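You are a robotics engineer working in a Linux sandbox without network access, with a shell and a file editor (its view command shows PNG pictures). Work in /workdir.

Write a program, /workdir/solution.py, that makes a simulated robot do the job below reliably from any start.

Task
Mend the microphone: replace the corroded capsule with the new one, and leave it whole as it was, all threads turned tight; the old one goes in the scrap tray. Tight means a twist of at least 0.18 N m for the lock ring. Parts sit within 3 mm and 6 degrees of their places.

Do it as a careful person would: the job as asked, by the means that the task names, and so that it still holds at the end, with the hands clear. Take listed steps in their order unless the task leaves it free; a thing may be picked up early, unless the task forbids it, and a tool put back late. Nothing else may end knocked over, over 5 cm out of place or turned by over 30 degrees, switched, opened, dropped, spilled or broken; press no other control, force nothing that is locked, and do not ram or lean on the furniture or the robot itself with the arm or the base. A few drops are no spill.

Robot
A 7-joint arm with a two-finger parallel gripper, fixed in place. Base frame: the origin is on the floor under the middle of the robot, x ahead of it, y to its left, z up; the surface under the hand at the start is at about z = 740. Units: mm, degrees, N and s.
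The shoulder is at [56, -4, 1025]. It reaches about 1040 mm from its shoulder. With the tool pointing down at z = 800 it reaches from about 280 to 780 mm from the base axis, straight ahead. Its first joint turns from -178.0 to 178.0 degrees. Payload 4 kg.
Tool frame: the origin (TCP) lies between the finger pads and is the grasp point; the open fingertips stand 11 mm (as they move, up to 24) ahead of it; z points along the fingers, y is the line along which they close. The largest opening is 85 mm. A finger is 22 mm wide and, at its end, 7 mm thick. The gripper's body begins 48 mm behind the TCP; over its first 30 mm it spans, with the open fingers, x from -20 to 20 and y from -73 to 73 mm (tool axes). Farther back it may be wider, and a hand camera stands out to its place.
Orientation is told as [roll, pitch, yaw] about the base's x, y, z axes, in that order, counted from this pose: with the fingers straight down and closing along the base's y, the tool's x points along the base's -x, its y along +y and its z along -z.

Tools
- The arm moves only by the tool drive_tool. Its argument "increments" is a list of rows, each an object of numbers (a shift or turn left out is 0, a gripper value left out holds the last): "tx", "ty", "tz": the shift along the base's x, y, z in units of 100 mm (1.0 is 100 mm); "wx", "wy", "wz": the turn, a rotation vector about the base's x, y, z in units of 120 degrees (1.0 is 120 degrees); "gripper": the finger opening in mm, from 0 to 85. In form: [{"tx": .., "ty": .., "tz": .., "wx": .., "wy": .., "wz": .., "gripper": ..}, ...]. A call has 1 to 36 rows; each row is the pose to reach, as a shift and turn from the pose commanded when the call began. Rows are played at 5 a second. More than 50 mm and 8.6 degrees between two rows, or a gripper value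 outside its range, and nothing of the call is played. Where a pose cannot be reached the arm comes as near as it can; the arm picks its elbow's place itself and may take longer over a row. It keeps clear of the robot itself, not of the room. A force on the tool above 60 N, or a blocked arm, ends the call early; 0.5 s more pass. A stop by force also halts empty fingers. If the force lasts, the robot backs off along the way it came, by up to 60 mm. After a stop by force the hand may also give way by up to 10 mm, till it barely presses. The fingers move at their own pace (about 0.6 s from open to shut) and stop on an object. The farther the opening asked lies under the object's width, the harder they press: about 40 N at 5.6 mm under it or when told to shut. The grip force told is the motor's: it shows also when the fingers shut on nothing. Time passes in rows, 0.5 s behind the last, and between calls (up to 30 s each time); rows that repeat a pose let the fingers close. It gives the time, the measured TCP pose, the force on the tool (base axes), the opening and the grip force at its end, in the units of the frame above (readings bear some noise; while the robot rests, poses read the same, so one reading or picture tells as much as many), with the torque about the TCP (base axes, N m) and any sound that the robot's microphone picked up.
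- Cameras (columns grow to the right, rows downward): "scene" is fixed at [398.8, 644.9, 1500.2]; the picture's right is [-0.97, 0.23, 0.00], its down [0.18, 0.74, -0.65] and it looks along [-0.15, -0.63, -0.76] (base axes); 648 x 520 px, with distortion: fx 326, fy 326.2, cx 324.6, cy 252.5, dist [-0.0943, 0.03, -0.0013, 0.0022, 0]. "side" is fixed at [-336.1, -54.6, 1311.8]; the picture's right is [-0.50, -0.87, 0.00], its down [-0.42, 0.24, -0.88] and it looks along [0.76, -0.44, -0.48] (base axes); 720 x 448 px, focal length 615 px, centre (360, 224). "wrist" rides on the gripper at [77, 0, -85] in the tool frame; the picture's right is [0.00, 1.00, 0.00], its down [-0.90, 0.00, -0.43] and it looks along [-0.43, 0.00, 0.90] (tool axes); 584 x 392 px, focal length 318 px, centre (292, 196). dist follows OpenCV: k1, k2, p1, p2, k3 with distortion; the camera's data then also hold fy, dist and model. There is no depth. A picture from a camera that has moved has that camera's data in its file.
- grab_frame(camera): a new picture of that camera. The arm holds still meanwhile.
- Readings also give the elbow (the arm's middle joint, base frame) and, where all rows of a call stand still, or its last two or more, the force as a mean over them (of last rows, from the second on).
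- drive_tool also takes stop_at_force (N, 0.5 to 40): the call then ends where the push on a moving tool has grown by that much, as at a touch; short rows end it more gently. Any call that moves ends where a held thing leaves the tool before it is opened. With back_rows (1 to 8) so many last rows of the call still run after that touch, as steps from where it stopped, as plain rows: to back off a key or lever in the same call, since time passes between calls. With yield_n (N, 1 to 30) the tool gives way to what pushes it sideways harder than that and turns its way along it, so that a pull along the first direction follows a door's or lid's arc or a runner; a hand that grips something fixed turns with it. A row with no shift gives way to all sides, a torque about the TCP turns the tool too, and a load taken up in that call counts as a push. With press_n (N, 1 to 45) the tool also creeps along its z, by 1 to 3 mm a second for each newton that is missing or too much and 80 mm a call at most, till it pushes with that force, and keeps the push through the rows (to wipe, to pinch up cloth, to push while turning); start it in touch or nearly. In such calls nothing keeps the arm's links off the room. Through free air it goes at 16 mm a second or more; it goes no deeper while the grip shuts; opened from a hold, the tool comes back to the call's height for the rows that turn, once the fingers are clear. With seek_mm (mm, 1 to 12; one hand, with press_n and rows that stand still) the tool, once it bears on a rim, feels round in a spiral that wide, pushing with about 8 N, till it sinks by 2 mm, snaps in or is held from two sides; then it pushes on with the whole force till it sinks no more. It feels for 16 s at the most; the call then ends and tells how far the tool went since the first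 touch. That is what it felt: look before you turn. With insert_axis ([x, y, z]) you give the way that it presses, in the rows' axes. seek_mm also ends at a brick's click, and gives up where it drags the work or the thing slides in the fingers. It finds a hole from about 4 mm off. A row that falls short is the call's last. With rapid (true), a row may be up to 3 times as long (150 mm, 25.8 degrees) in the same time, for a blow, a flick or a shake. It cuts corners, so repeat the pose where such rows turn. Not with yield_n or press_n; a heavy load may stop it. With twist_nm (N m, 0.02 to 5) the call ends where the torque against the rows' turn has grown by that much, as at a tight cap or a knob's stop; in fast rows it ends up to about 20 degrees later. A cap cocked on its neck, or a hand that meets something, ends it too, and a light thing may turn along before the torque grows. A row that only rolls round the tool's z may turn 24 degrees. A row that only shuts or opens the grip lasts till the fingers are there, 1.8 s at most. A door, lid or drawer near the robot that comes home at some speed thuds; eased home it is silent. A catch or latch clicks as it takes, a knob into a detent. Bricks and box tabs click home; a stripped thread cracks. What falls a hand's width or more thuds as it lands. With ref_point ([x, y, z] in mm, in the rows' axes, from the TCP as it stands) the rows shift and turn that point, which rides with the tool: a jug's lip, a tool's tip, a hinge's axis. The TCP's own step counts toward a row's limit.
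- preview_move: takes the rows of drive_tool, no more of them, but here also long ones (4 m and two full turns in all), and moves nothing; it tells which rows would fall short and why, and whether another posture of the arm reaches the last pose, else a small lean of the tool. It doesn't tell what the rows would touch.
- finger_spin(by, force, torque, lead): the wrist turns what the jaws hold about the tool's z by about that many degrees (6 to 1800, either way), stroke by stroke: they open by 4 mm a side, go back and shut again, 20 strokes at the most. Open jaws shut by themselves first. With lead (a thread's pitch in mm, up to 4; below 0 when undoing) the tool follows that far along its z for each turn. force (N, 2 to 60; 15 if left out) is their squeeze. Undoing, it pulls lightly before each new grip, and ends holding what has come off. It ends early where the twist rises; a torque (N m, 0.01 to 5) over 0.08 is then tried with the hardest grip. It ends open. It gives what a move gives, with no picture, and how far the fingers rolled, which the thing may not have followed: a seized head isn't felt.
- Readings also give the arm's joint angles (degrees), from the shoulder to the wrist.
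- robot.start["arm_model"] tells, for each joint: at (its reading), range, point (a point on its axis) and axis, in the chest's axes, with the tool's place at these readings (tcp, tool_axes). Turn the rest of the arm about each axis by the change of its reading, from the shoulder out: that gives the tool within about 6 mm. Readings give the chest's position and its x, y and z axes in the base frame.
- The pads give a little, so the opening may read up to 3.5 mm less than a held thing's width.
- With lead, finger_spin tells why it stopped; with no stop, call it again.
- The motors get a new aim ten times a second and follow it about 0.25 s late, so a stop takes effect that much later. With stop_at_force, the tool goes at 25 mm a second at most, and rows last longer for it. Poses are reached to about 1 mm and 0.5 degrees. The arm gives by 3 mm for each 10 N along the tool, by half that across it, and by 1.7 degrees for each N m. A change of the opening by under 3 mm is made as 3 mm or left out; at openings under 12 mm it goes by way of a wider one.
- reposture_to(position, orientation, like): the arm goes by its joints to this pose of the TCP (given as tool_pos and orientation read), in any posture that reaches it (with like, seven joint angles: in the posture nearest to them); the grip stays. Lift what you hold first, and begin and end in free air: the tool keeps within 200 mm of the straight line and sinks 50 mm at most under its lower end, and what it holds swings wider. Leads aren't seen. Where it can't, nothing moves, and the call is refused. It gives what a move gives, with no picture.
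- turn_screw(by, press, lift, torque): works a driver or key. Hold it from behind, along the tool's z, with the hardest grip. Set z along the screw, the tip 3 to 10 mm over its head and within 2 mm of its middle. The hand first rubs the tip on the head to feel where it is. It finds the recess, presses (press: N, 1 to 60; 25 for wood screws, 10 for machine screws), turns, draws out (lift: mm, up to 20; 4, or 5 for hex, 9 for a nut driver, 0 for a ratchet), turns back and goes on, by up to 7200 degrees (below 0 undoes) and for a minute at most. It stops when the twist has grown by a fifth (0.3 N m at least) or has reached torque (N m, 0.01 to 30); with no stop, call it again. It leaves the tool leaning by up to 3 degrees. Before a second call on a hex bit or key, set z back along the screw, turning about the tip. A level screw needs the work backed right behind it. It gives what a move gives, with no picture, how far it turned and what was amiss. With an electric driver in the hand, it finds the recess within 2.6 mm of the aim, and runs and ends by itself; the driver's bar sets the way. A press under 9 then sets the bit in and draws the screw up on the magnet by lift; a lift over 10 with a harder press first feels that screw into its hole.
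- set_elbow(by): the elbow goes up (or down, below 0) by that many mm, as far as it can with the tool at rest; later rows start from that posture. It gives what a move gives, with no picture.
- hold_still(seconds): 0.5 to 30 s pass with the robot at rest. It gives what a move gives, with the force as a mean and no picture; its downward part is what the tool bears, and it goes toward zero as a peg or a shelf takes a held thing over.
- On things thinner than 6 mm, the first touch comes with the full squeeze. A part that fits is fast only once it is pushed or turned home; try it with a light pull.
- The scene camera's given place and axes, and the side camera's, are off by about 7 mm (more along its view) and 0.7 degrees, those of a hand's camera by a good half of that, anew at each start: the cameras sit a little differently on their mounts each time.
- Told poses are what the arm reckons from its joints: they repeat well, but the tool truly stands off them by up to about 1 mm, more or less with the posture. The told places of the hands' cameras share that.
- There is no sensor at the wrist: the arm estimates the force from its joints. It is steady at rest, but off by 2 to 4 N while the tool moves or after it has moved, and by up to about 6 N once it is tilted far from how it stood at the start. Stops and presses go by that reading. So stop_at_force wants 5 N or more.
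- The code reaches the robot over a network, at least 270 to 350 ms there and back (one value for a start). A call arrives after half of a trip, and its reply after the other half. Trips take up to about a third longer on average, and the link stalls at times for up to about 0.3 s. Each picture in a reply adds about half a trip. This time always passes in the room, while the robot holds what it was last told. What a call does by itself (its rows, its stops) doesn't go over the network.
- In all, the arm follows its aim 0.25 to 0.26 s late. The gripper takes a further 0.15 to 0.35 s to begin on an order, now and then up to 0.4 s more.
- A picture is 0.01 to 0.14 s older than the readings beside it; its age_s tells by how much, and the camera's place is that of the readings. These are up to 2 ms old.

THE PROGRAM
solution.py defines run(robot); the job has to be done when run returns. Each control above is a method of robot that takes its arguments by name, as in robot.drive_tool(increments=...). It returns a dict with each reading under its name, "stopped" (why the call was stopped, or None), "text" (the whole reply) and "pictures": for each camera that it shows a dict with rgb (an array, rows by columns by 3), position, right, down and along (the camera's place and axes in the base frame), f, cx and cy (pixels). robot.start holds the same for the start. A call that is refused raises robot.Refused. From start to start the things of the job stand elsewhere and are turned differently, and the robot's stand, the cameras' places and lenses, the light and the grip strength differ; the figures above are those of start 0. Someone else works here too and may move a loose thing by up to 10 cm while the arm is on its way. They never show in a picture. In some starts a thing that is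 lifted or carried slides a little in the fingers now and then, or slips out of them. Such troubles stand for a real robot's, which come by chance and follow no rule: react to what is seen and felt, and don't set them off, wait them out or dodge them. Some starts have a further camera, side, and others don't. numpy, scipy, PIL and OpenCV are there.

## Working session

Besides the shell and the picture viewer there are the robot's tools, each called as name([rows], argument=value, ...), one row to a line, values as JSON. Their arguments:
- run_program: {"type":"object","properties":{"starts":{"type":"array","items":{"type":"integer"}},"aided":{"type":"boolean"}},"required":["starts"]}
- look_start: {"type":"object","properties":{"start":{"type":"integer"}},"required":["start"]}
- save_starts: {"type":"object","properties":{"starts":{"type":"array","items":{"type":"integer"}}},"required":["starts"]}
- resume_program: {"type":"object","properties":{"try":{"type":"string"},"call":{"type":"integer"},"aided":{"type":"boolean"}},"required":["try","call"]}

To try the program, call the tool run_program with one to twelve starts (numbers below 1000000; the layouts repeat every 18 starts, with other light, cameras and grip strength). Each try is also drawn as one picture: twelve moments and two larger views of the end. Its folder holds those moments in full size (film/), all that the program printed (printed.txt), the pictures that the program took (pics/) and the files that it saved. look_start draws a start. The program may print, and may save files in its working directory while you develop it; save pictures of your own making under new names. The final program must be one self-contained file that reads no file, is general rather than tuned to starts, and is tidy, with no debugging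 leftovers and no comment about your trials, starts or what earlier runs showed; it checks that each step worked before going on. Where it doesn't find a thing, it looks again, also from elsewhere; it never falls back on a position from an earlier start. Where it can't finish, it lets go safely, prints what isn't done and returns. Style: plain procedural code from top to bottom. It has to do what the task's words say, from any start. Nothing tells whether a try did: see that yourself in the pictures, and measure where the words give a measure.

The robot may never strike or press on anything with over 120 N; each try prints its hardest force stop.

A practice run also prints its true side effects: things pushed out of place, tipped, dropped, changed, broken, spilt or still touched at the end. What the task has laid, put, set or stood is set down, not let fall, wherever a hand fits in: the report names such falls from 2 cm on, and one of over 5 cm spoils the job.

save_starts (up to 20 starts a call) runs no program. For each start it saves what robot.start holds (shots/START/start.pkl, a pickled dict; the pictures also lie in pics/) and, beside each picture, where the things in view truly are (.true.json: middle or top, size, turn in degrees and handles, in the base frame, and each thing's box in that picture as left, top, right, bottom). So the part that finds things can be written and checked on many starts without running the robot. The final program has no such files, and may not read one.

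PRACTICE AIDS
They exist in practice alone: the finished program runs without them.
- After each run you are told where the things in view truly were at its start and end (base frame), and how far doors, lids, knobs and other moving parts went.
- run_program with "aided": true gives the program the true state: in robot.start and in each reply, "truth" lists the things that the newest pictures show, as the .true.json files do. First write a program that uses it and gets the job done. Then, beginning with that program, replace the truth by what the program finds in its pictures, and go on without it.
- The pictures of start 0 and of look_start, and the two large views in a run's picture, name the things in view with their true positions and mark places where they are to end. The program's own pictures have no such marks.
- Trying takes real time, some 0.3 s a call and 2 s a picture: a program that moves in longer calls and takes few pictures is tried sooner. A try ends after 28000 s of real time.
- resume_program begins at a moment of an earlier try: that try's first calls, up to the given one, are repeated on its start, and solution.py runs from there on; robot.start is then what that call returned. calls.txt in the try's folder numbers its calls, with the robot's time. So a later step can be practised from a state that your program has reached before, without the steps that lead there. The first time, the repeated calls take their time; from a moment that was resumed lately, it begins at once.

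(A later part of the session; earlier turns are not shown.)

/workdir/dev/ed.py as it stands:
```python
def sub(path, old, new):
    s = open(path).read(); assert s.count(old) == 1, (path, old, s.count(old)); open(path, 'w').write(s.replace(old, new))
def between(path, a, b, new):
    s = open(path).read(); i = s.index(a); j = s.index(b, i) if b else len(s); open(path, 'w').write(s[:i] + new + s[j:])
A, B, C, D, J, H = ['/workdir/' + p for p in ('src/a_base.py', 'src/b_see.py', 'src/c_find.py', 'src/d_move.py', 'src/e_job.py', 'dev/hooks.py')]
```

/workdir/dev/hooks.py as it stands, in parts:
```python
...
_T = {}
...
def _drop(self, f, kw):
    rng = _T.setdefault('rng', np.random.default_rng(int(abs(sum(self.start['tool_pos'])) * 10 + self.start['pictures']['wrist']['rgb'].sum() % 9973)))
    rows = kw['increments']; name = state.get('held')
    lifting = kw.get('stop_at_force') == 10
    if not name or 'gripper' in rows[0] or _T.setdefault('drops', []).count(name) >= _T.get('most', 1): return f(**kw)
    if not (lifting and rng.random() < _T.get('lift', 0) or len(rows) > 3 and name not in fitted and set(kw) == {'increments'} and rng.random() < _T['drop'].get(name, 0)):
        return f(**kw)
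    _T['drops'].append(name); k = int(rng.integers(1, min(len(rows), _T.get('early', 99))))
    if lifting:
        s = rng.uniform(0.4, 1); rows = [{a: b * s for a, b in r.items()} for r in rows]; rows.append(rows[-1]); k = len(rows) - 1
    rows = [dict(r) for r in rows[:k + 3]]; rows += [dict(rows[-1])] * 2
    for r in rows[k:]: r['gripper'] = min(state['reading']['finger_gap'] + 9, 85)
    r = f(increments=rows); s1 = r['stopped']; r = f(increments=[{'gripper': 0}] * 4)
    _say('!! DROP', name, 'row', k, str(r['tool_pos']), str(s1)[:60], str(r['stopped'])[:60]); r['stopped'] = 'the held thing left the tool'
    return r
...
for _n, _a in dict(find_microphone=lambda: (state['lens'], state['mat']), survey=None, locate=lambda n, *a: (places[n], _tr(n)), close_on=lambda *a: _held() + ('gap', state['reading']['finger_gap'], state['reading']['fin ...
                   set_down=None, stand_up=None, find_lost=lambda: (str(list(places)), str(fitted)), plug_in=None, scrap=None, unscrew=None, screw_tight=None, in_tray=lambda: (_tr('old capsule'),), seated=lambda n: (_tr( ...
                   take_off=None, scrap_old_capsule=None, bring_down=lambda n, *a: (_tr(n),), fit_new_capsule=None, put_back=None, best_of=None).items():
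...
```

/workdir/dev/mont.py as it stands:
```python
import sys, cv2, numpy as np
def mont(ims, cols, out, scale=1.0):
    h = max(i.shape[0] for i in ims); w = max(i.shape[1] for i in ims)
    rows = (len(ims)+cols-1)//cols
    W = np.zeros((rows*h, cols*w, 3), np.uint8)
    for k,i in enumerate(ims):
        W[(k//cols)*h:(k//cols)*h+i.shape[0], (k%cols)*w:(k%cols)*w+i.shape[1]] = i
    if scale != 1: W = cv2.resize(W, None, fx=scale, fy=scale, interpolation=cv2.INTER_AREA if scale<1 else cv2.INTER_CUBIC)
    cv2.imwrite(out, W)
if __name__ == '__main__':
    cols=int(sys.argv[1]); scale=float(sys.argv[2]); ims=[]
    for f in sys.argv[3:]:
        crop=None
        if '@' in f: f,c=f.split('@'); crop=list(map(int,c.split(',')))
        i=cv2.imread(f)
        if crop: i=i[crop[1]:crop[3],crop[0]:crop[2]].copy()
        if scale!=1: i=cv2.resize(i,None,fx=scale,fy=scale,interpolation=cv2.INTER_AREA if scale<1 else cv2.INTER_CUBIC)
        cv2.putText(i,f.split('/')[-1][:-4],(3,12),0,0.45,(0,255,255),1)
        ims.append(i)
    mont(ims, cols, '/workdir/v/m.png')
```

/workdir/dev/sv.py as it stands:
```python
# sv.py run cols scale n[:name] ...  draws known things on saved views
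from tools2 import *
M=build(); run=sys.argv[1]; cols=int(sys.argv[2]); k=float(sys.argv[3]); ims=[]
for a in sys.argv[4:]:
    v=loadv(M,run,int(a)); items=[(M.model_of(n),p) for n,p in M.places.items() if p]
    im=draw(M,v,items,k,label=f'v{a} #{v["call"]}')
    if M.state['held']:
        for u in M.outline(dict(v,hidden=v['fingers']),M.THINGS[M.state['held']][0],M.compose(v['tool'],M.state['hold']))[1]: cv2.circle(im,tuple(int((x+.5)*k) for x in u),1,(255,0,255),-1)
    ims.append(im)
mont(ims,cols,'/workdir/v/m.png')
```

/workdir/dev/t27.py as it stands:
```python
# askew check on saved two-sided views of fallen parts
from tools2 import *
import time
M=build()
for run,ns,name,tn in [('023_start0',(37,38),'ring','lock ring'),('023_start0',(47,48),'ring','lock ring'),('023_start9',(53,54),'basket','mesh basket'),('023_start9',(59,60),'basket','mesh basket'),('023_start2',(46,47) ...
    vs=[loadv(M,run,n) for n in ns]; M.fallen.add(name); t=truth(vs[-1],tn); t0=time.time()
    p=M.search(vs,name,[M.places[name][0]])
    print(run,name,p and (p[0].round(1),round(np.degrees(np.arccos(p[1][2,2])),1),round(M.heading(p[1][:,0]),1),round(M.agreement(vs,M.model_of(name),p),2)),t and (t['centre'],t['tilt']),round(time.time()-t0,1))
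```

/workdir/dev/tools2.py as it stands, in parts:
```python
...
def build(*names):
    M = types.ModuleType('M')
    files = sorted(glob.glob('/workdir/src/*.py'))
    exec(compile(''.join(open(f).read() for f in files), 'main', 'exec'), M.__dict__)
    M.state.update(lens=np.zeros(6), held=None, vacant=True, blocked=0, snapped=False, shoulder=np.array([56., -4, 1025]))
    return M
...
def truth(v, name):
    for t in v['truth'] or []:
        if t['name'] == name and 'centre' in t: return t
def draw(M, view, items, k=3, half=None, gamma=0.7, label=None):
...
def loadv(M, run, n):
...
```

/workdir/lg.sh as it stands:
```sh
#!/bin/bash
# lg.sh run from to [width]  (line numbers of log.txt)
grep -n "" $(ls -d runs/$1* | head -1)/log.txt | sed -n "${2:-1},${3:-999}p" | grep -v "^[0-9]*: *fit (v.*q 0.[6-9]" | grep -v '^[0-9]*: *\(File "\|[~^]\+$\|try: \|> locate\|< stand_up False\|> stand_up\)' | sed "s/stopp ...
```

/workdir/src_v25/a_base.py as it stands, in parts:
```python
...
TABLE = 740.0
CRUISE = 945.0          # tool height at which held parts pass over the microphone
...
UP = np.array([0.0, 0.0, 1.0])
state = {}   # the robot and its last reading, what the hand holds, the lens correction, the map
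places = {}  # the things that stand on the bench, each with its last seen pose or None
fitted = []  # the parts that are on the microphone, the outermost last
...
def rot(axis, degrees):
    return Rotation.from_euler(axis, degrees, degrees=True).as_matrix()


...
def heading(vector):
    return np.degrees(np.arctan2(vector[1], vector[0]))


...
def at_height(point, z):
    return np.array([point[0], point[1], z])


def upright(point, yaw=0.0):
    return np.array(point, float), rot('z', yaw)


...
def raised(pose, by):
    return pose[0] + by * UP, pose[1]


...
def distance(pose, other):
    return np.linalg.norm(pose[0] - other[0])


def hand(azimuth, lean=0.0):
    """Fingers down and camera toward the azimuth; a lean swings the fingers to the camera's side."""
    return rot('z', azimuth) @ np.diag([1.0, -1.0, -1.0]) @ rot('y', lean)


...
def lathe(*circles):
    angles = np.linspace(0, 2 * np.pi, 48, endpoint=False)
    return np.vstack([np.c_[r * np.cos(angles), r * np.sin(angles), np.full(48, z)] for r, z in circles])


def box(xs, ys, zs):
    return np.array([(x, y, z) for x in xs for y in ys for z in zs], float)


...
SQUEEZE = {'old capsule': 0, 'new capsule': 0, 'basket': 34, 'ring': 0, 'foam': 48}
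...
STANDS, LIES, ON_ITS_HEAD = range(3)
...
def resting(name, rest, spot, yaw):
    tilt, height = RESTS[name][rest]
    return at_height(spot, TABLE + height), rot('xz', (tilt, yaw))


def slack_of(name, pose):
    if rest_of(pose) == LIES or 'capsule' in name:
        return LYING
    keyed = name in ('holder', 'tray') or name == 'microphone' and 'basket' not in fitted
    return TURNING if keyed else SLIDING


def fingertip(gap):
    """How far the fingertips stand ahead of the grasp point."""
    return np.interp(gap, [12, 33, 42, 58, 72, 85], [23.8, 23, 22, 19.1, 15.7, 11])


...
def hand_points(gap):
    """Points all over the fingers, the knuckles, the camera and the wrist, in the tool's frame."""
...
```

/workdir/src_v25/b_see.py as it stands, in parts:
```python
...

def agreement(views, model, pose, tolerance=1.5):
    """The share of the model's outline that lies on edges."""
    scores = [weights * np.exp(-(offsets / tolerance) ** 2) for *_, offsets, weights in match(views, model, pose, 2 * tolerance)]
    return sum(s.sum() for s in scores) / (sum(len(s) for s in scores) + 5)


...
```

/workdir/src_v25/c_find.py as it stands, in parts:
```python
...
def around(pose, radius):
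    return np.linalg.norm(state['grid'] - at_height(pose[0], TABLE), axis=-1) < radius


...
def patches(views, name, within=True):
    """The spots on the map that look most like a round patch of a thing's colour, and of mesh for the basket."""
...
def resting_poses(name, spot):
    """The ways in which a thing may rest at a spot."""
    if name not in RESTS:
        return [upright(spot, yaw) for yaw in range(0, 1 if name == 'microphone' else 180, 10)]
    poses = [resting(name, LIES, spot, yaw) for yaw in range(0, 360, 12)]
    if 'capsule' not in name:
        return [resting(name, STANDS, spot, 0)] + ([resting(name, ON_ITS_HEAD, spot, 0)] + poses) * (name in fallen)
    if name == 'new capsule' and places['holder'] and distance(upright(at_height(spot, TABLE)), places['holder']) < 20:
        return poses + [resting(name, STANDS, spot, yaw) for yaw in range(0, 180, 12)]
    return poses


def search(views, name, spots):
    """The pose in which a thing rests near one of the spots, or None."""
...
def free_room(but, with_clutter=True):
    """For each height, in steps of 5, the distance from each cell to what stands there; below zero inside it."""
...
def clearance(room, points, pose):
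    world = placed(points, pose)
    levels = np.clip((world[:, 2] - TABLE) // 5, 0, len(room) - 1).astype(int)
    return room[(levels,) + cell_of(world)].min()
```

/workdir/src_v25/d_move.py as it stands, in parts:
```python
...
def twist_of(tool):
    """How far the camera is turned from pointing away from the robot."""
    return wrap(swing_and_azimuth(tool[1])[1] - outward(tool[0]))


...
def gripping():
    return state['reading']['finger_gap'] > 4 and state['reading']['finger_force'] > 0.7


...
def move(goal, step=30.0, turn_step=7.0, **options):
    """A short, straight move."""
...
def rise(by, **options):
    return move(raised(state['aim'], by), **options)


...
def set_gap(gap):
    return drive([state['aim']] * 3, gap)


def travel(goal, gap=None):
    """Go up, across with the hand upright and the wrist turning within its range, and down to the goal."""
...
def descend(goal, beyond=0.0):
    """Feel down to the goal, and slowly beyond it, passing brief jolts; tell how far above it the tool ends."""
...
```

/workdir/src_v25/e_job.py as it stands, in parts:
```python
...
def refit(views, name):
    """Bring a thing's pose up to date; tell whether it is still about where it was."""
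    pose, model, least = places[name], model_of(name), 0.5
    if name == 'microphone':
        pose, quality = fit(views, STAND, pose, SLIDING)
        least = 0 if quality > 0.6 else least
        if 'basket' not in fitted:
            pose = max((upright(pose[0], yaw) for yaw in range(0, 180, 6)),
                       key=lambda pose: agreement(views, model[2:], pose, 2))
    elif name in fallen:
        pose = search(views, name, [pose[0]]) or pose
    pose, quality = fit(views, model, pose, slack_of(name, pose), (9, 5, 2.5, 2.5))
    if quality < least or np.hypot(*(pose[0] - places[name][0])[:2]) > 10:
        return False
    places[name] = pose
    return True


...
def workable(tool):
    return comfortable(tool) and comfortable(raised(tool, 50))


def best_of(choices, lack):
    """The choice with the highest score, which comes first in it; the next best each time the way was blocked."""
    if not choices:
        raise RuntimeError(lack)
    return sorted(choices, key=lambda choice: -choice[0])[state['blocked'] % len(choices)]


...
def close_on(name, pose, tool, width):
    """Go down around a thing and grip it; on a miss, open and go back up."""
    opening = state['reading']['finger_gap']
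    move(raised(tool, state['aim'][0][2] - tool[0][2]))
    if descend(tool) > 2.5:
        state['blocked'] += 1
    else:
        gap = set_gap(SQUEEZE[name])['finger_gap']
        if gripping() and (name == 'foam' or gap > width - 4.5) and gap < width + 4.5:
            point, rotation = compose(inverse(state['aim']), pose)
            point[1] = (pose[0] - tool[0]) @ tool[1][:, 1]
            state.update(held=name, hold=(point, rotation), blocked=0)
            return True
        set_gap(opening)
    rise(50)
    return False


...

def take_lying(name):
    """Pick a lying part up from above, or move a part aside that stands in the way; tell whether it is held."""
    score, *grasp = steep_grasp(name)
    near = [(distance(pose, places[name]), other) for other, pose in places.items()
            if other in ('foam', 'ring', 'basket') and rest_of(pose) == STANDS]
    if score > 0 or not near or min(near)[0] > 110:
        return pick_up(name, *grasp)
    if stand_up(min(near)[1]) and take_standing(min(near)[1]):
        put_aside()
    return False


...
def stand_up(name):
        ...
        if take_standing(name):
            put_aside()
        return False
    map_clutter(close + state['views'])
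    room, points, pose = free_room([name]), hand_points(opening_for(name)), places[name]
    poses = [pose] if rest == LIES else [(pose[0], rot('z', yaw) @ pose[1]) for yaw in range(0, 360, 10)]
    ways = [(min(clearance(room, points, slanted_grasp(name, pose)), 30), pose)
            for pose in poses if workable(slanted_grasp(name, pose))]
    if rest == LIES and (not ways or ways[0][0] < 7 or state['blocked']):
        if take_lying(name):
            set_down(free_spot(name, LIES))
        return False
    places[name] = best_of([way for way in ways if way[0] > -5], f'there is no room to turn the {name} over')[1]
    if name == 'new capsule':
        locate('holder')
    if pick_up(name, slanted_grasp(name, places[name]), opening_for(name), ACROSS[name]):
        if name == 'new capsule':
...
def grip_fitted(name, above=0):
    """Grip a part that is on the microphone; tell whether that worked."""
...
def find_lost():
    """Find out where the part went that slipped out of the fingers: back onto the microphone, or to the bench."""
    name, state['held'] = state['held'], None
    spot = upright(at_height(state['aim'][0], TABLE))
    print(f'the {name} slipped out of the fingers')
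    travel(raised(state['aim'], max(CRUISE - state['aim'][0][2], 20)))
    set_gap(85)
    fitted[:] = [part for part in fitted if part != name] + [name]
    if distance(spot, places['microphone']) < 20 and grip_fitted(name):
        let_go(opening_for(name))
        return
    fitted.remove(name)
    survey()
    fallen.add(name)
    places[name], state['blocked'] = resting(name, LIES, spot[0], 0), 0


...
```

```bash
cd /workdir && ls runs | grep ^025; for s in 14 15 21; do echo "== $s"; grep -n "DROP\|SLID\|MOVED" runs/025_start$s/log.txt | cut -c1-200; wc -l runs/025_start$s/log.txt; cat runs/025_start$s/printed.txt; done
```

```text
025_start10
025_start12
025_start13
025_start14
025_start15
025_start19
025_start21
025_start25
== 14
63:    !! DROP foam row 1 [197.4, -540.6, 944.9] None None
64:    !! SLID foam #68 in tool [ 0.2 -0.1  3. ] -> [23.9 28.9 82. ] T [175.0, -571.0, 863.0] y-165.0 t0 tool <[ 197.4 -540.6  944.9] yaw -76.2 tilt 0.2> gap 0.00
129 runs/025_start14/log.txt
the foam slipped out of the fingers
not done: the foam was not found; not on the microphone: new capsule, foam
calls 109 pics 39 sim 235.7 real 135
== 15
97:    !! DROP foam row 3 [215.9, -607.1, 911.7] None stopped in row 1: the held thing left the tool; the commande
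98:    !! SLID foam #99 in tool [-0.1  1.1  3.1] -> [-2.1  1.5 49.7] T [214.0, -606.0, 862.0] y-175.0 t0 tool <[ 215.9 -607.1  911.7] yaw -75.5 tilt 0.7> gap 0.00
134:    !! SLID ring #134 in tool [-0.5  0.8 16. ] -> [ 0.  -0.6 19.1] T [214.0, -605.0, 829.0] y6.0 t0 tool <[ 214.5 -604.8  848.1] yaw 104.9 tilt 0.4> gap 57.10
137:    !! DROP ring row 3 [214.7, -604.5, 888.4] None None
138:    !! SLID ring #136 in tool [ 0.  -0.6 19.1] -> [ 0.  -1.3 65.4] T [214.0, -605.0, 823.0] y8.0 t0 tool <[ 214.7 -604.5  888.4] yaw 104.8 tilt 0.5> gap 41.60
141:    !! SLID ring #138 in tool [ 0.  -1.3 65.4] -> [-0.4 -1.3 68.2] T [214.0, -605.0, 823.0] y7.0 t0 tool <[ 214.6 -604.1  891.2] yaw 104.8 tilt 0.5> gap 41.60
164 runs/025_start15/log.txt
the foam slipped out of the fingers
not done: the ring does not come off; not on the microphone: new capsule, foam
calls 141 pics 30 sim 429.1 real 332
== 21
22:    !! DROP new capsule row 6 [148.3, -673.7, 945.0] None None
23:    !! SLID new capsule #39 in tool [-13.9   3.1  10. ] -> [-51.1 -56.7 194.8] T [153.0, -598.0, 750.0] y-99.0 t100 tool <[ 148.3 -673.7  945. ] yaw -45.6 tilt 0.1> gap 0.00
62:  !! SLID new capsule #83 in tool [-0.2 -0.8 25.7] -> [-65.  -14.2  58.8] T [169.0, -642.0, 755.0] y0.0 t79 tool <[ 154.  -651.7  842. ] yaw -20.4 tilt 54.9> gap 14.00
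115 runs/025_start21/log.txt
the new capsule slipped out of the fingers
the new capsule slipped out of the fingers
not done: the new capsule was not found; not on the microphone: new capsule
calls 124 pics 44 sim 281.4 real 165
```

```bash
cd /workdir && ./lg.sh 025_start14 55 85; echo; ./lg.sh 025_start15 120 150; echo; ./lg.sh 025_start21 20 100
```

```text
57: < locate (v22) <[174.1 -571.8 740. ] yaw 0.0 tilt 0.0> T [175.0, -571.0, 783.0] y-163.0 t0
58: < descend -0.40
59: < close_on True hold <[-0. 0. 6.] yaw -78.7 tilt 0.0> world <[173.8 -571.8 860. ] yaw 0.1 tilt 0.2> T [174.0, -572.0, 863.0] y-163.0 t0 gap 57.60 34.10
60: > lift_off foam #66 t147
61: < best_of (36.63, <[252.8 -466.9 766. ] yaw 10.0 tilt 0.0>)
62: > set_down <[252.8 -466.9 766. ] yaw 10.0 tilt 0.0> #67 t150
63: !! DROP foam row 1 [197.4, -540.6, 944.9] None None
64: !! SLID foam #68 in tool [0.2 -0.1 3. ] -> [23.9 28.9 82. ] T [175.0, -571.0, 863.0] y-165.0 t0 tool <[197.4 -540.6 944.9] yaw -76.2 tilt 0.2> gap 0.00
65: #68 {} t 156.80 [197.4, -540.6, 944.9] F [-0.4, -1.0, -0.9] Mz 0.04 gap 0.00 33.10 the held thing left the tool
66: #69 hold_still {'seconds': 1} t 158.60 [197.4, -540.6, 944.9] F [-0.4, -1.0, -0.9] Mz 0.05 gap 0.00 32.90 
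67: > find_lost #69 t159
68: > survey #71 t162
73: < find_lost None ['microphone', 'holder', 'tray', 'new capsule', 'foam'] ['old capsule', 'basket', 'ring']
74: > take_off foam #77 t172
77: search foam None [0.15, 0.14, 0.14, 0.13, 0.12] T [175.0, -571.0, 863.0] y-165.0 t0
78: fit (v26, v27) moved [-0.4 -0.4 0. ] turn [-9. 1. -12.1] q 0.04
79: search foam None [0.18, 0.18, 0.17, 0.17, 0.16] T [175.0, -571.0, 863.0] y-165.0 t0
80: > survey 1.00 .. #83 t186
85: search foam None [0.21, 0.18, 0.17, 0.17, 0.16] T [175.0, -571.0, 863.0] y-165.0 t0

120: #121 {s7} t 284.40 [264.8, -486.5, 772.5] F [3.1, 2.3, 0.7] Mz -0.03 gap 57.10 34.30 STOP
121: < descend 0.44
122: < take_off True
123: > take_off ring #123 t288
127: < locate (v30) <[215.5 -605. 740. ] yaw 0.0 tilt 0.0> T [214.0, -605.0, 783.0] y-170.0 t0
128: < descend -1.00
129: < close_on True hold <[-0. 0. 15.9] yaw -75.6 tilt 0.1> world <[214.9 -605.3 820.1] yaw 0.1 tilt 0.2> T [214.0, -605.0, 820.0] y-170.0 t0 gap 57.50 42.50
130: > unscrew #129 t300
131: #130 {} t 301.40 [214.8, -605.2, 835.9] F [-0.6, 3.1, 9.9] Mz -0.01 gap 57.50 42.90 
132: #131 {} t 304.10 [215.2, -605.1, 836.1] F [1.4, 4.4, 12.3] Mz -0.15 gap 57.50 42.40 
133: #133 finger_spin {'by': -1800, 'force': 30, 'lead': -1} t 380.10 [215.0, -604.8, 840.5] F [2.7, 2.2, 2.5] Mz -0.07 gap 71.20 0.20 ['fingers rolled: -840.0'] 
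134: !! SLID ring #134 in tool [-0.5 0.8 16. ] -> [0. -0.6 19.1] T [214.0, -605.0, 829.0] y6.0 t0 tool <[214.5 -604.8 848.1] yaw 104.9 tilt 0.4> gap 57.10
135: #134 finger_spin {'by': -1800, 'force': 30, 'lead': -1} t 415.60 [214.5, -604.8, 848.1] F [1.2, 2.0, 0.8] Mz -0.21 gap 57.10 41.70 ['fingers rolled: -360.0'] it has come off its thread and is sti
136: > lift_off ring #135 t417
137: !! DROP ring row 3 [214.7, -604.5, 888.4] None None
138: !! SLID ring #136 in tool [0. -0.6 19.1] -> [0. -1.3 65.4] T [214.0, -605.0, 823.0] y8.0 t0 tool <[214.7 -604.5 888.4] yaw 104.8 tilt 0.5> gap 41.60
139: #136 {s10} t 421.50 [214.7, -604.5, 888.4] F [0.1, 3.2, 0.8] Mz -0.07 gap 41.60 42.80 the held thing left the tool
140: #137 hold_still {'seconds': 1} t 423.30 [214.7, -604.5, 888.4] F [0.1, 3.3, 0.9] Mz -0.07 gap 41.60 42.70 
141: !! SLID ring #138 in tool [0. -1.3 65.4] -> [-0.4 -1.3 68.2] T [214.0, -605.0, 823.0] y7.0 t0 tool <[214.6 -604.1 891.2] yaw 104.8 tilt 0.5> gap 41.60
142: #138 {s10} t 424.70 [214.6, -604.1, 891.2] F [0.6, 0.4, 0.6] Mz -0.02 gap 41.60 42.50 STOP
143: #139 {s10} t 426.10 [214.5, -604.5, 891.3] F [1.6, 1.4, -1.2] Mz -0.02 gap 41.60 42.90 STOP
144: Traceback (most recent call last):
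146: attempt(take_off, name)
149: if step(name):

20: < best_of (31.40, <[223.9 -657.5 749. ] yaw 120.0 tilt 80.0>)
21: > set_down <[223.9 -657.5 749. ] yaw 120.0 tilt 80.0> #37 t87
22: !! DROP new capsule row 6 [148.3, -673.7, 945.0] None None
23: !! SLID new capsule #39 in tool [-13.9 3.1 10. ] -> [-51.1 -56.7 194.8] T [153.0, -598.0, 750.0] y-99.0 t100 tool <[148.3 -673.7 945. ] yaw -45.6 tilt 0.1> gap 0.00
24: #39 {} t 97.80 [148.3, -673.7, 945.0] F [-0.9, -0.5, -0.5] Mz -0.03 gap 0.00 22.10 the held thing left the tool
25: #40 hold_still {'seconds': 1} t 99.80 [148.3, -673.7, 945.1] F [-0.8, -0.7, -0.6] Mz -0.03 gap 0.00 21.60 
26: > find_lost #40 t100
27: > survey #42 t103
31: < find_lost None ['microphone', 'holder', 'tray', 'new capsule'] ['old capsule', 'basket', 'ring', 'foam']
34: search new capsule None [0.29, 0.29, 0.28, 0.27, 0.27] T [153.0, -598.0, 750.0] y-99.0 t100
35: fit (v19, v20) moved [-0. 0. 0.] turn [0. -0. -0.] q 0.00
36: search new capsule <[144.7 -597.1 749. ] yaw -100.0 tilt 78.0> [0.68, 0.68, 0.66, 0.66, 0.59] T [153.0, -598.0, 750.0] y-99.0 t100
37: search new capsule <[144.5 -596.8 749. ] yaw -99.5 tilt 77.2> [0.78, 0.78, 0.78, 0.77, 0.77] T [153.0, -598.0, 750.0] y-99.0 t100
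39: < locate (v21, v22) <[144.5 -596.8 749. ] yaw -99.4 tilt 77.1> T [153.0, -598.0, 750.0] y-99.0 t100
40: < best_of (9.42, <[138.9 -598.9 765.5] yaw -159.4 tilt 0.0>, 46.00, 33)
42: < descend 0.10
43: < close_on True hold <[-6. 0. 16.5] yaw -60.0 tilt 77.1> world <[143.9 -597.2 749.1] yaw -98.9 tilt 77.4> T [153.0, -598.0, 750.0] y-99.0 t100 gap 33.20 40.30
44: < best_of (35.49, <[163.9 -657.5 749. ] yaw -110.0 tilt 80.0>)
45: > set_down <[163.9 -657.5 749. ] yaw -110.0 tilt 80.0> #63 t149
46: #67 {s7} t 159.90 [158.5, -659.4, 766.0] F [0.7, -1.5, 1.4] Mz 0.08 gap 32.80 40.80 STOP
47: < descend 0.24
51: search new capsule <[164.3 -656.3 749. ] yaw -110.9 tilt 77.9> [0.75, 0.75, 0.71, 0.71, 0.61] T [173.0, -659.0, 750.0] y-111.0 t100
53: < locate (v24, v25) <[164.4 -656.4 749. ] yaw -110.8 tilt 77.4> T [173.0, -659.0, 750.0] y-111.0 t100
54: < best_of (30, <[164.4 -656.4 749. ] yaw -110.8 tilt 77.4>)
57: < locate (v26) <[55.3 -627. 740. ] yaw 25.1 tilt 0.0> T [56.0, -627.0, 749.0] y-155.0 t0
59: < descend 0.10
60: < close_on True hold <[-6.5 -0. 18.1] yaw 90.0 tilt 47.6> world <[163.5 -656.3 749.1] yaw -110.2 tilt 77.5> T [173.0, -659.0, 750.0] y-111.0 t100 gap 33.20 40.00
61: < best_of (25, <[55.3 -627. 782. ] yaw -100.0 tilt 0.0>)
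62: !! SLID new capsule #83 in tool [-0.2 -0.8 25.7] -> [-65. -14.2 58.8] T [169.0, -642.0, 755.0] y0.0 t79 tool <[154. -651.7 842. ] yaw -20.4 tilt 54.9> gap 14.00
63: #83 {} t 193.30 [154.0, -651.7, 842.0] F [1.2, -3.2, 4.3] Mz 0.18 gap 14.00 2.30 stopped in row 5: the held thing left the tool
64: #84 hold_still {'seconds': 1} t 195.20 [153.6, -652.0, 842.1] F [1.4, -3.4, 4.3] Mz 0.14 gap 0.00 32.70 
65: > find_lost #84 t195
66: > survey #86 t199
70: < find_lost None ['microphone', 'holder', 'tray', 'new capsule'] ['old capsule', 'basket', 'ring', 'foam']
73: search new capsule None [0.43, 0.39, 0.36, 0.36, 0.36] T [169.0, -642.0, 755.0] y-5.0 t79
74: fit (v31, v32) moved [2.7 -0.6 0. ] turn [0.1 -0. -0. ] q 0.16
75: search new capsule None [0.47, 0.44, 0.43, 0.42, 0.39] T [169.0, -642.0, 755.0] y-5.0 t79
76: > survey 1.00 .. #98 t225
80: search new capsule None [0.4, 0.4, 0.39, 0.38, 0.37] T [169.0, -642.0, 755.0] y-5.0 t79
81: > survey 1.70 .. #104 t238
85: search new capsule None [0.42, 0.41, 0.41, 0.41, 0.41] T [169.0, -642.0, 755.0] y-5.0 t79
86: > survey 0.30 .. #110 t252
90: search new capsule None [0.45, 0.45, 0.45, 0.44, 0.43] T [169.0, -642.0, 755.0] y-5.0 t79
91: > survey 1.00 .. #116 t264
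95: search new capsule None [0.41, 0.4, 0.4, 0.39, 0.39] T [169.0, -642.0, 755.0] y-5.0 t79
96: Traceback (most recent call last):
98: attempt(stand_up, 'new capsule')
```

```bash
cd /workdir && grep -n "DROP\|SLID\|MOVED\|finger_spin\|unscrew\|locate (v[0-9]*) .*783" runs/025_start25/log.txt | cut -c1-230; echo; grep -n "DROP\|SLID\|MOVED" runs/025_start19/log.txt | cut -c1-230; python dev/sv.py 025_start21 2 1.5 31 32
```

```text
83:  < locate (v28) <[ 517.7 -248.   740. ] yaw 0.0 tilt 0.0> T [517.0, -248.0, 783.0] y-145.0 t0
96:  < locate (v29) <[ 517.8 -247.9  740. ] yaw 0.0 tilt 0.0> T [517.0, -248.0, 783.0] y-145.0 t0
99:  > unscrew #112 t270
102:    #116 finger_spin {'by': -1800, 'force': 30, 'lead': -1} t 351.30 [517.0, -248.4, 838.7] F [-1.4, -1.2, 1.4] Mz 0.08 gap 71.20 0.00 ['fingers rolled: -860.0'] 
103:    #117 finger_spin {'by': -1800, 'force': 30, 'lead': -1} t 370.70 [517.0, -248.7, 845.0] F [0.0, -0.1, -0.6] Mz 0.02 gap 56.80 38.30 ['fingers rolled: -180.0'] it has come off its thread and is still held
105:    !! DROP ring row 3 [517.7, -249.0, 919.0] None None
106:    !! SLID ring #119 in tool [-0.6 -0.2 16.1] -> [ 1.   1.6 96. ] T [517.0, -248.0, 823.0] y-131.0 t0 tool <[ 517.7 -249.   919. ] yaw 172.0 tilt 0.4> gap 0.00
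113:  < locate (v30) <[ 517.8 -248.2  740. ] yaw 0.0 tilt 0.0> T [517.0, -248.0, 783.0] y-145.0 t0
121:  < locate (v31) <[ 517.6 -248.   740. ] yaw 0.0 tilt 0.0> T [517.0, -248.0, 783.0] y-145.0 t0
124:  > unscrew #139 t424
125:    #140 finger_spin {'by': -1800, 'force': 30, 'lead': -1} t 443.30 [516.4, -249.0, 843.0] F [0.2, 0.6, 0.6] Mz -0.06 gap 57.20 38.10 ['fingers rolled: -201.0'] it has come off its thread and is still held
136:  < locate (v32) <[ 517.7 -249.1  740. ] yaw 0.0 tilt 0.0> T [517.0, -249.0, 783.0] y-107.0 t0
149:  < locate (v33) <[ 517.7 -249.1  740. ] yaw 76.0 tilt 0.0> T [517.0, -249.0, 783.0] y-107.0 t0

22:    !! DROP new capsule row 3 [460.8, -409.3, 866.9] None None
23:    !! MOVED holder #39 [ 350. -463.  749.] -> T [327.0, -475.0, 749.0] y-157.0 t0 tool <[ 460.8 -409.3  866.9] yaw -140.1 tilt 21.5>
24:    !! SLID new capsule #39 in tool [-9.7 -0.1 14.4] -> [ 19.9 -51.2 133.6] T [442.0, -492.0, 750.0] y121.0 t100 tool <[ 460.8 -409.3  866.9] yaw -140.1 tilt 21.5> gap 0.00
102:    !! DROP foam row 3 [385.3, -310.0, 929.6] None None
103:    !! SLID foam #114 in tool [-0.5 -1.   3.2] -> [-1.1 -0.4 66.6] T [385.0, -309.0, 863.0] y-141.0 t0 tool <[ 385.3 -310.   929.6] yaw -43.5 tilt 0.2> gap 0.00
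142:    !! SLID ring #154 in tool [-1.2 -0.5 15.6] -> [ 0.7  0.4 16.3] T [437.0, -193.0, 777.0] y6.0 t0 tool <[ 437.2 -192.2  793.3] yaw -73.1 tilt 0.0> gap 56.90
154:    !! DROP basket row 3 [385.8, -309.7, 920.7] None None
155:    !! SLID basket #165 in tool [-0.3 -0.6 16. ] -> [-0.7 -0.9 70.7] T [386.0, -309.0, 850.0] y-145.0 t0 tool <[ 385.8 -309.7  920.7] yaw -43.6 tilt 0.4> gap 0.00
```

View /workdir/v/m.png

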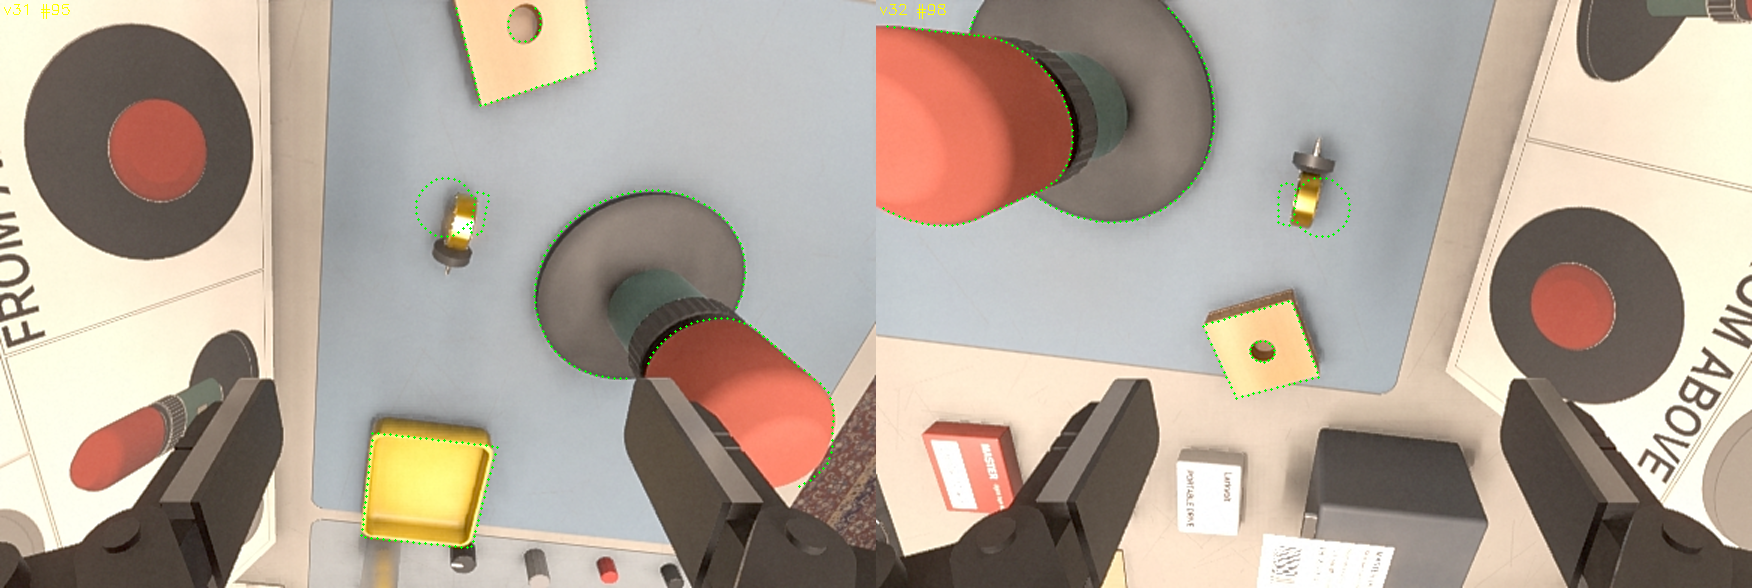

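```bash
cd /workdir
cd dev && cat > /tmp/p1.py <<'E'
from ed import *
sub(A, '''def slack_of(name, pose):''', '''def on_its_rim(pose):
    """Whether a capsule rests on the rim of its disc, like a wheel."""
    return abs(pose[1][2, 0]) > 0.7


def slack_of(name, pose):''')
sub(B, "def agreement(views", "def agreement(views") if False else None
sub(C, '''    if name == 'new capsule' and places['holder'] and distance(upright(at_height(spot, TABLE)), places['holder']) < 20:
        return poses + [resting(name, STANDS, spot, yaw) for yaw in range(0, 180, 12)]
    return poses''', '''    if name in fallen:
        poses += [(at_height(spot, TABLE + 16.1), rot('zxz', (90, 79, yaw))) for yaw in range(0, 360, 12)]
    if name == 'new capsule' and places['holder'] and distance(upright(at_height(spot, TABLE)), places['holder']) < 20:
        poses += [resting(name, STANDS, spot, yaw) for yaw in range(0, 180, 12)]
    return poses''')
sub(D, '''    return state['reading']['finger_gap'] > 4 and state['reading']['finger_force'] > 0.7''',
 '''    return state['reading']['finger_gap'] > state['narrowest'] and state['reading']['finger_force'] > 0.7''')
sub(J, '''        gap = set_gap(SQUEEZE[name])['finger_gap']
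        if gripping() and (name == 'foam' or gap > width - 4.5) and gap < width + 4.5:''',
'''        state['narrowest'] = (SQUEEZE[name] if name == 'foam' else width) - 4.5
        if set_gap(SQUEEZE[name])['finger_gap'] < width + 4.5 and gripping():''')
sub(J, '''def take_lying(name):
    """Pick a lying part up from above, or move a part aside that stands in the way; tell whether it is held."""
''', '''def tip_over(name):
    """Push a capsule that rests on its rim over onto a face, with the fingers shut."""
    (middle, rotation), room, points, choices = places[name], free_room([name]), hand_points(0), []
    for side, turn, lean in box((-1, 1), (0, 180), range(-30, 31, 10)):
        way, turned = side * rotation[:, 1], hand(heading(rotation[:, 2]) + turn, lean)
        tool = middle + 8 * UP - 20 * way - fingertip(0) * turned[:, 2], turned
        if workable(tool):
            fall = clearance(room, lathe((16, 0)), upright(at_height(middle + 22 * way, TABLE)))
            cost = abs(lean) / 5 + abs(twist_of(tool)) / 60
            choices.append((min(clearance(room, points, tool), fall + 10, 20) - cost, tool, way))
    _, tool, way = best_of(choices, f'the {name} lies out of reach')
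    travel(raised(tool, 45), 0)
    if descend(tool) < 2.5:
        move((tool[0] + 24 * way, tool[1]), 4, stop_at_force=10)
    rise(50)
    set_gap(85)


def take_lying(name):
    """Pick a lying part up from above, or make that possible; tell whether it is held."""
    if on_its_rim(places[name]):
        tip_over(name)
        return False
''')
sub(J, "if rest == LIES and (not ways or ways[0][0] < 7 or state['blocked']):", "if rest == LIES and (not ways or ways[0][0] < 7 or state['blocked'] or on_its_rim(pose)):")
sub(J, '''    travel(raised(state['aim'], max(CRUISE - state['aim'][0][2], 20)))
    set_gap(85)
    fitted[:] = [part for part in fitted if part != name] + [name]
    if distance(spot, places['microphone']) < 20 and grip_fitted(name):''',
'''    set_gap(min(state['reading']['finger_gap'] + 15, 85))
    travel(raised(state['aim'], max(CRUISE - state['aim'][0][2], 20)))
    set_gap(85)
    fitted[:] = [part for part in fitted if part != name] + [name]
    if distance(spot, places['microphone']) < 100 and grip_fitted(name):''')
sub(H, "_T['drops'].append(name); k = int(rng.integers(1, min(len(rows), _T.get('early', 99))))", "_T['drops'].append(name); k = int(rng.integers(1, max(2, min(len(rows), _T.get('early', 99)))))")
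sub(H, "set_down=None,", "set_down=None, tip_over=None,")
E
python /tmp/p1.py && cat t27.py && cat > t28.py <<'E'
from tools2 import *
M=build(); import time
vs=[loadv(M,'025_start21',n) for n in (31,32)]
print(M.places, M.fallen)
t=time.time()
spots=M.patches(vs,'new capsule',M.around(M.places['new capsule'],150)); print(np.round(spots))
p=M.search(vs,'new capsule',spots); print(p, time.time()-t, truth(vs[0],'capsule'))
print(M.agreement(vs,M.CAPSULE,p), M.on_its_rim(p))
mont([draw(M,v,[(M.CAPSULE,p)],5,200) for v in vs],2,'/workdir/v/m.png')
E
python t28.py
```

```text
Traceback (most recent call last):
  File "/tmp/p1.py", line 1, in <module>
    from ed import *
ModuleNotFoundError: No module named 'ed'
python3.13: can't open file '/workdir/dev/t28.py': [Errno 2] No such file or directory
```

View /workdir/v/m.png

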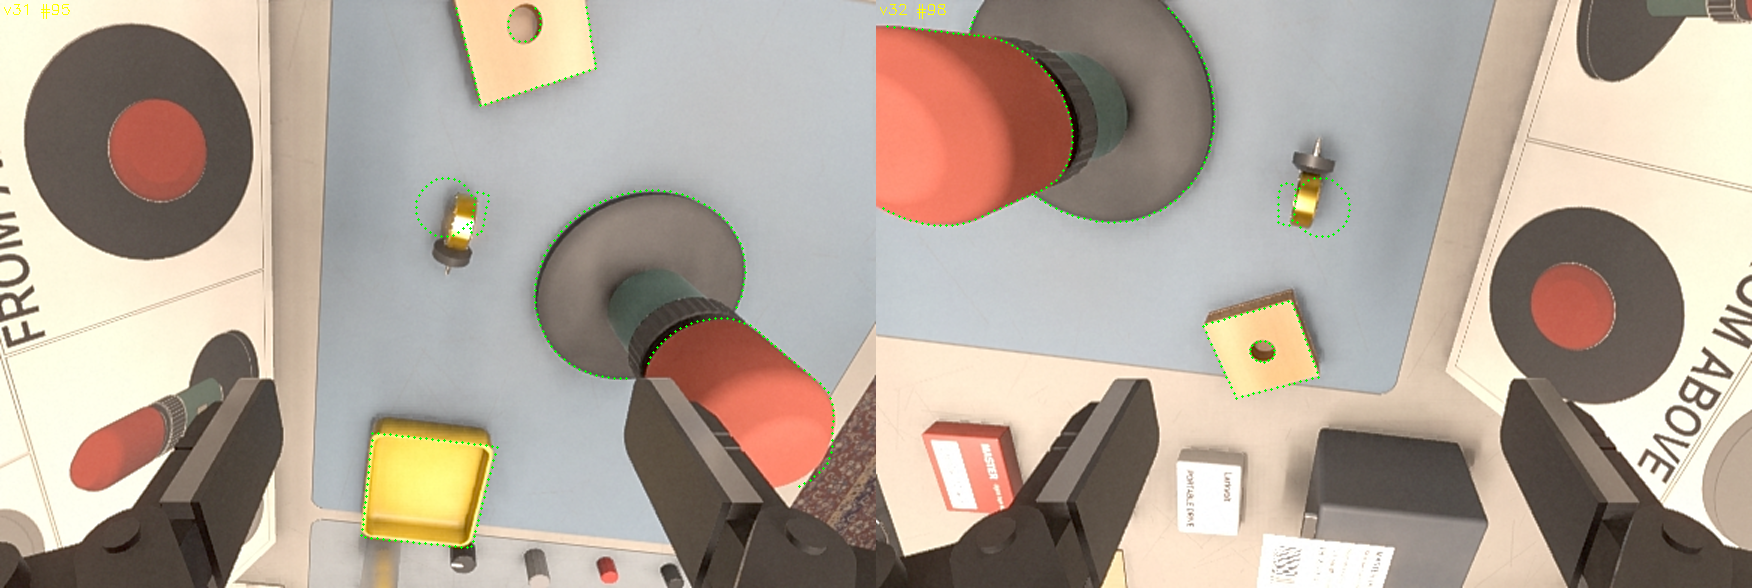

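```bash
cd /workdir/dev && PYTHONPATH=/workdir/dev python /tmp/p1.py; cat > t28.py <<'E'
from tools2 import *
M=build(); import time
vs=[loadv(M,'025_start21',n) for n in (31,32)]
print(M.fallen)
t=time.time()
spots=M.patches(vs,'new capsule',M.around(M.places['new capsule'],150)); print(np.round(spots))
p=M.search(vs,'new capsule',spots); print(p, time.time()-t, truth(vs[0],'capsule'))
print(M.agreement(vs,M.CAPSULE,p), M.on_its_rim(p))
mont([draw(M,v,[(M.CAPSULE,p)],5,200) for v in vs],2,'/workdir/v/m.png')
E
python t28.py
```

```text
{'new capsule'}
[[ 169. -642.  740.]]
(array([ 159.33514581, -642.02288359,  756.1       ]), array([[ 1.90129966e-01,  8.21568958e-02, -9.78315307e-01],
       [-1.60831771e-02,  9.96619321e-01,  8.05683558e-02],
       [ 9.81627183e-01,  4.15959539e-04,  1.90808542e-01]])) 0.6334714889526367 {'name': 'capsule', 'centre': [169.0, -642.0, 755.0], 'size': [33.0, 24.0, 50.0], 'yaw': -5.0, 'tilt': 79, 'foot_top_z': [734.0, 775.0]}
0.7059120478227119 True
```

View /workdir/v/m.png

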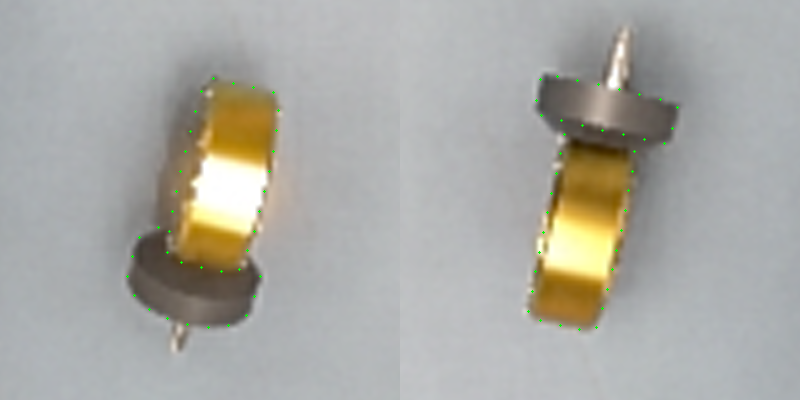

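```bash
cd /workdir && cat dev/resume.py dev/x2.py; sed -n 80,92p runs/025_start21/calls.txt | cut -c1-150
```

```text
# resume.py RUN VIEW  -> prints python that restores the program's state from a saved view
import sys, pickle, glob, base64
p = pickle.load(open(sorted(glob.glob(f'/workdir/runs/{sys.argv[1]}*/v{int(sys.argv[2]):03d}.pkl'), key=len)[0], 'rb'))
blob = base64.b64encode(pickle.dumps({k: p[k] for k in ('state', 'places', 'fitted')})).decode()
print(f'''
def _restore(robot):
    import base64
    p = _pk.loads(base64.b64decode("{blob}"))
    state.update(p['state'], robot=robot); places.clear(); places.update(p['places']); fitted[:] = p['fitted']
    state['mat'] = state['mat'][0] if isinstance(state['mat'][0], tuple) else state['mat']; centre_map(state['mat'][0]); note(robot.start); _T['truth'] = robot.start.get('truth')
''')

def _restore(robot):
    import base64
    p = _pk.loads(base64.b64decode("gASVnAYAAAAAAAB9lCiMBXN0YXRllH2UKIwEbGVuc5SMFm51bXB5Ll9jb3JlLm11bHRpYXJyYXmUjAxfcmVjb25zdHJ1Y3SUk5SMBW51bXB5lIwHbmRhcnJheZSTlEsAhZRDAWKUh5RSlChLAUsGhZRoB4wFZHR5cGWUk5SMAmY4lImIh5RSlChLA4wBPJROTk5K/////0r/////SwB0lGKJQzBsFk2KIzgMwG1HUp7Y5Q1AaKl3fw8fmj+wLAGlHDroP49k2f1PIsW/EIgSQxQwyL+UdJRijARoZWxklE6MCHNob3VsZGVylGgGaAlLAIWUaAuHlFKUKEsBSwOFlGgTiUMYMzMzMzPzTUCamZmZmZm5P83MzMzMApBAlHSUYowFbGlua3OUXZQoaASMBnNjYWxhcpSTlGgQjAJmOJSJiIeUUpQoSwNoFE5OTkr/////Sv////9LAHSUYkMI/y1wXIFMekCUhpRSlGgjaCZDCLVmIuNsp3NAlIaUUpRoI2gmQwhkMuEhAFhzQJSGlFKUZYwDbWF0lGgGaAlLAIWUaAuHlFKUKEsBSwOFlGgTiUMYAAAAYHndXkAAAABADb6AwAAAAAAAIIdAlHSUYmgGaAlLAIWUaAuHlFKUKEsBSwNLA4aUaBOJQ0gAAAAAAACwPAAAAAAAAPA/AAAAAAAAAAAAAAAAAADwvwAAAAAAALA8AAAAAAAAAIAAAAAAAAAAgAAAAAAAAAAAAAAAAAAA8D+UdJRihpRoBmgJSwCFlGgLh5RSlChLAUsChZRoE4lDEAAAAMD/H2dAAAAAwP8naUCUdJRihpSMBGhvbGSUaAZoCUsAhZRoC4eUUpQoSwFLA4WUaBOJQxgAAKKHL9erPwAAAAAAAACA0JVuHGYEQECUdJRiaAZoCUsAhZRoC4eUUpQoSwFLA0sDhpRoE4lDSNPWuNGAirI/85DTc3zq778YektvMt50Ps0UEmp86u+/xpv9y4CKsr8TJ+7UYgUpP9AsMRNg9Ci/xx6kbEco7b43yjf2///vv5R0lGKGlIwFd2lkdGiUSzh1jAZwbGFjZXOUfZQojAptaWNyb3Bob25llGgGaAlLAIWUaAuHlFKUKEsBSwOFlGgTiUMYMJe2ZAfAWkBUIV0uHlaEwAAAAAAAIIdAlHSUYmgGaAlLAIWUaAuHlFKUKEsBSwNLA4aUaBOJQ0gAAAAAAADwPwAAAAAAAAAAAAAAAAAAAAAAAAAAAAAAAAAAAAAAAPA/AAAAAAAAAAAAAAAAAAAAAAAAAAAAAAAAAAAAAAAA8D+UdJRihpSMBmhvbGRlcpRoBmgJSwCFlGgLh5RSlChLAUsDhZRoE4lDGMINAaxGaj3Ams5X2+eGg8AAAAAAACCHQJR0lGJoBmgJSwCFlGgLh5RSlChLAUsDSwOGlGgTiUNIq94Bdrw0WL/RtxG2/f/vvwAAAAAAAAAA0bcRtv3/7z+r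3gF2vDRYvwAAAAAAAAAAAAAAAAAAAAAAAAAAAAAAAAAAAAAAAPA/lHSUYoaUjAR0cmF5lGgGaAlLAIWUaAuHlFKUKEsBSwOFlGgTiUMY2UTklIEqcUBZ01QttcyDwAAAAAAAIIdAlHSUYmgGaAlLAIWUaAuHlFKUKEsBSwNLA4aUaBOJQ0h+KPAY+//vvwmfGW2itmG/AAAAAAAAAAD0nhltorZhP34o8Bj7/++/AAAAAAAAAAAAAAAAAAAAAAAAAAAAAAAAAAAAAAAA8D+UdJRihpSMC25ldyBjYXBzdWxllGgGaAlLAIWUaAuHlFKUKEsBSwOFlGgTiUMYYFXl+JW2Y0BLcvpdiBKAwAAAAAAAaIdAlHSUYmgGaAlLAIWUaAuHlFKUKEsBSwNLA4aUaBOJQ0jelxu3bevov+ZRJVETP76/Hf2uokW3479W9vyfPBPkv4qi/X7PxcI/UOJIX0V56D8AAAAAAACAvOpYRDdobe8/PCEXEkYbyL+UdJRihpSMBGZvYW2UaAZoCUsAhZRoC4eUUpQoSwFLA4WUaBOJQxiIsbyetbZFQF6Q9OBcxIDAAAAAAAAgh0CUdJRiaAZoCUsAhZRoC4eUUpQoSwFLA0sDhpRoE4lDSJ53gvqNKOQ/NjqXODLa6D8AAAAAAAAAADY6lzgy2ui/nneC+o0o5D8AAAAAAAAAAAAAAAAAAAAAAAAAAAAAAAAAAAAAAADwP5R0lGKGlHWMBmZpdHRlZJRdlCiMC29sZCBjYXBzdWxllIwGYmFza2V0lIwEcmluZ5RldS4="))
    state.update(p['state'], robot=robot); places.clear(); places.update(p['places']); fitted[:] = p['fitted']
    centre_map(state['mat'][0][0]); note(robot.start); _T['truth'] = robot.start.get('truth')

def _run(robot):
    _restore(robot); _T['verbose'] = True
    for g in (56, 53, 50, 47, 44, 40, 35):
        set_gap(g); a = dict(state['reading']); set_gap(g)
        _say('ask', g, 'gap', a['finger_gap'], state['reading']['finger_gap'], 'force', a['finger_force'], state['reading']['finger_force'])
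        if g in (50, 40): look()
    set_gap(78); look(); set_gap(47)
    pose = places.pop('foam'); state.update(held='foam', hold=compose(inverse(state['aim']), pose), width=47)
    tool = compose(seat_of('foam'), inverse(state['hold']))
    travel(raised(tool, 70)); _say(state['reading']['finger_force'], _tr('foam'))
    measure_hold(look(), (3, 0.5, 3, 0, 5, 0, 0, 0, 0))
    for h in (50, 44, 38, 30, 20, 10, 3, 0, -3, -6):
        move(raised(tool, h), stop_at_force=10); _say(h, state['reading']['finger_force'], _tr('foam'))
    look(); set_gap(78); state['held'] = None; fitted.append('foam'); rise(50)
    part_error('foam')
80 185.7 s grab_frame
81 186.9 s drive_tool
82 189.6 s drive_tool
83 191.4 s drive_tool
84 193.3 s drive_tool
85 195.2 s hold_still
86 196.6 s drive_tool
87 198.8 s drive_tool
88 203.7 s drive_tool
89 205.3 s drive_tool
90 205.6 s grab_frame
91 208.9 s drive_tool
92 209.2 s grab_frame
```

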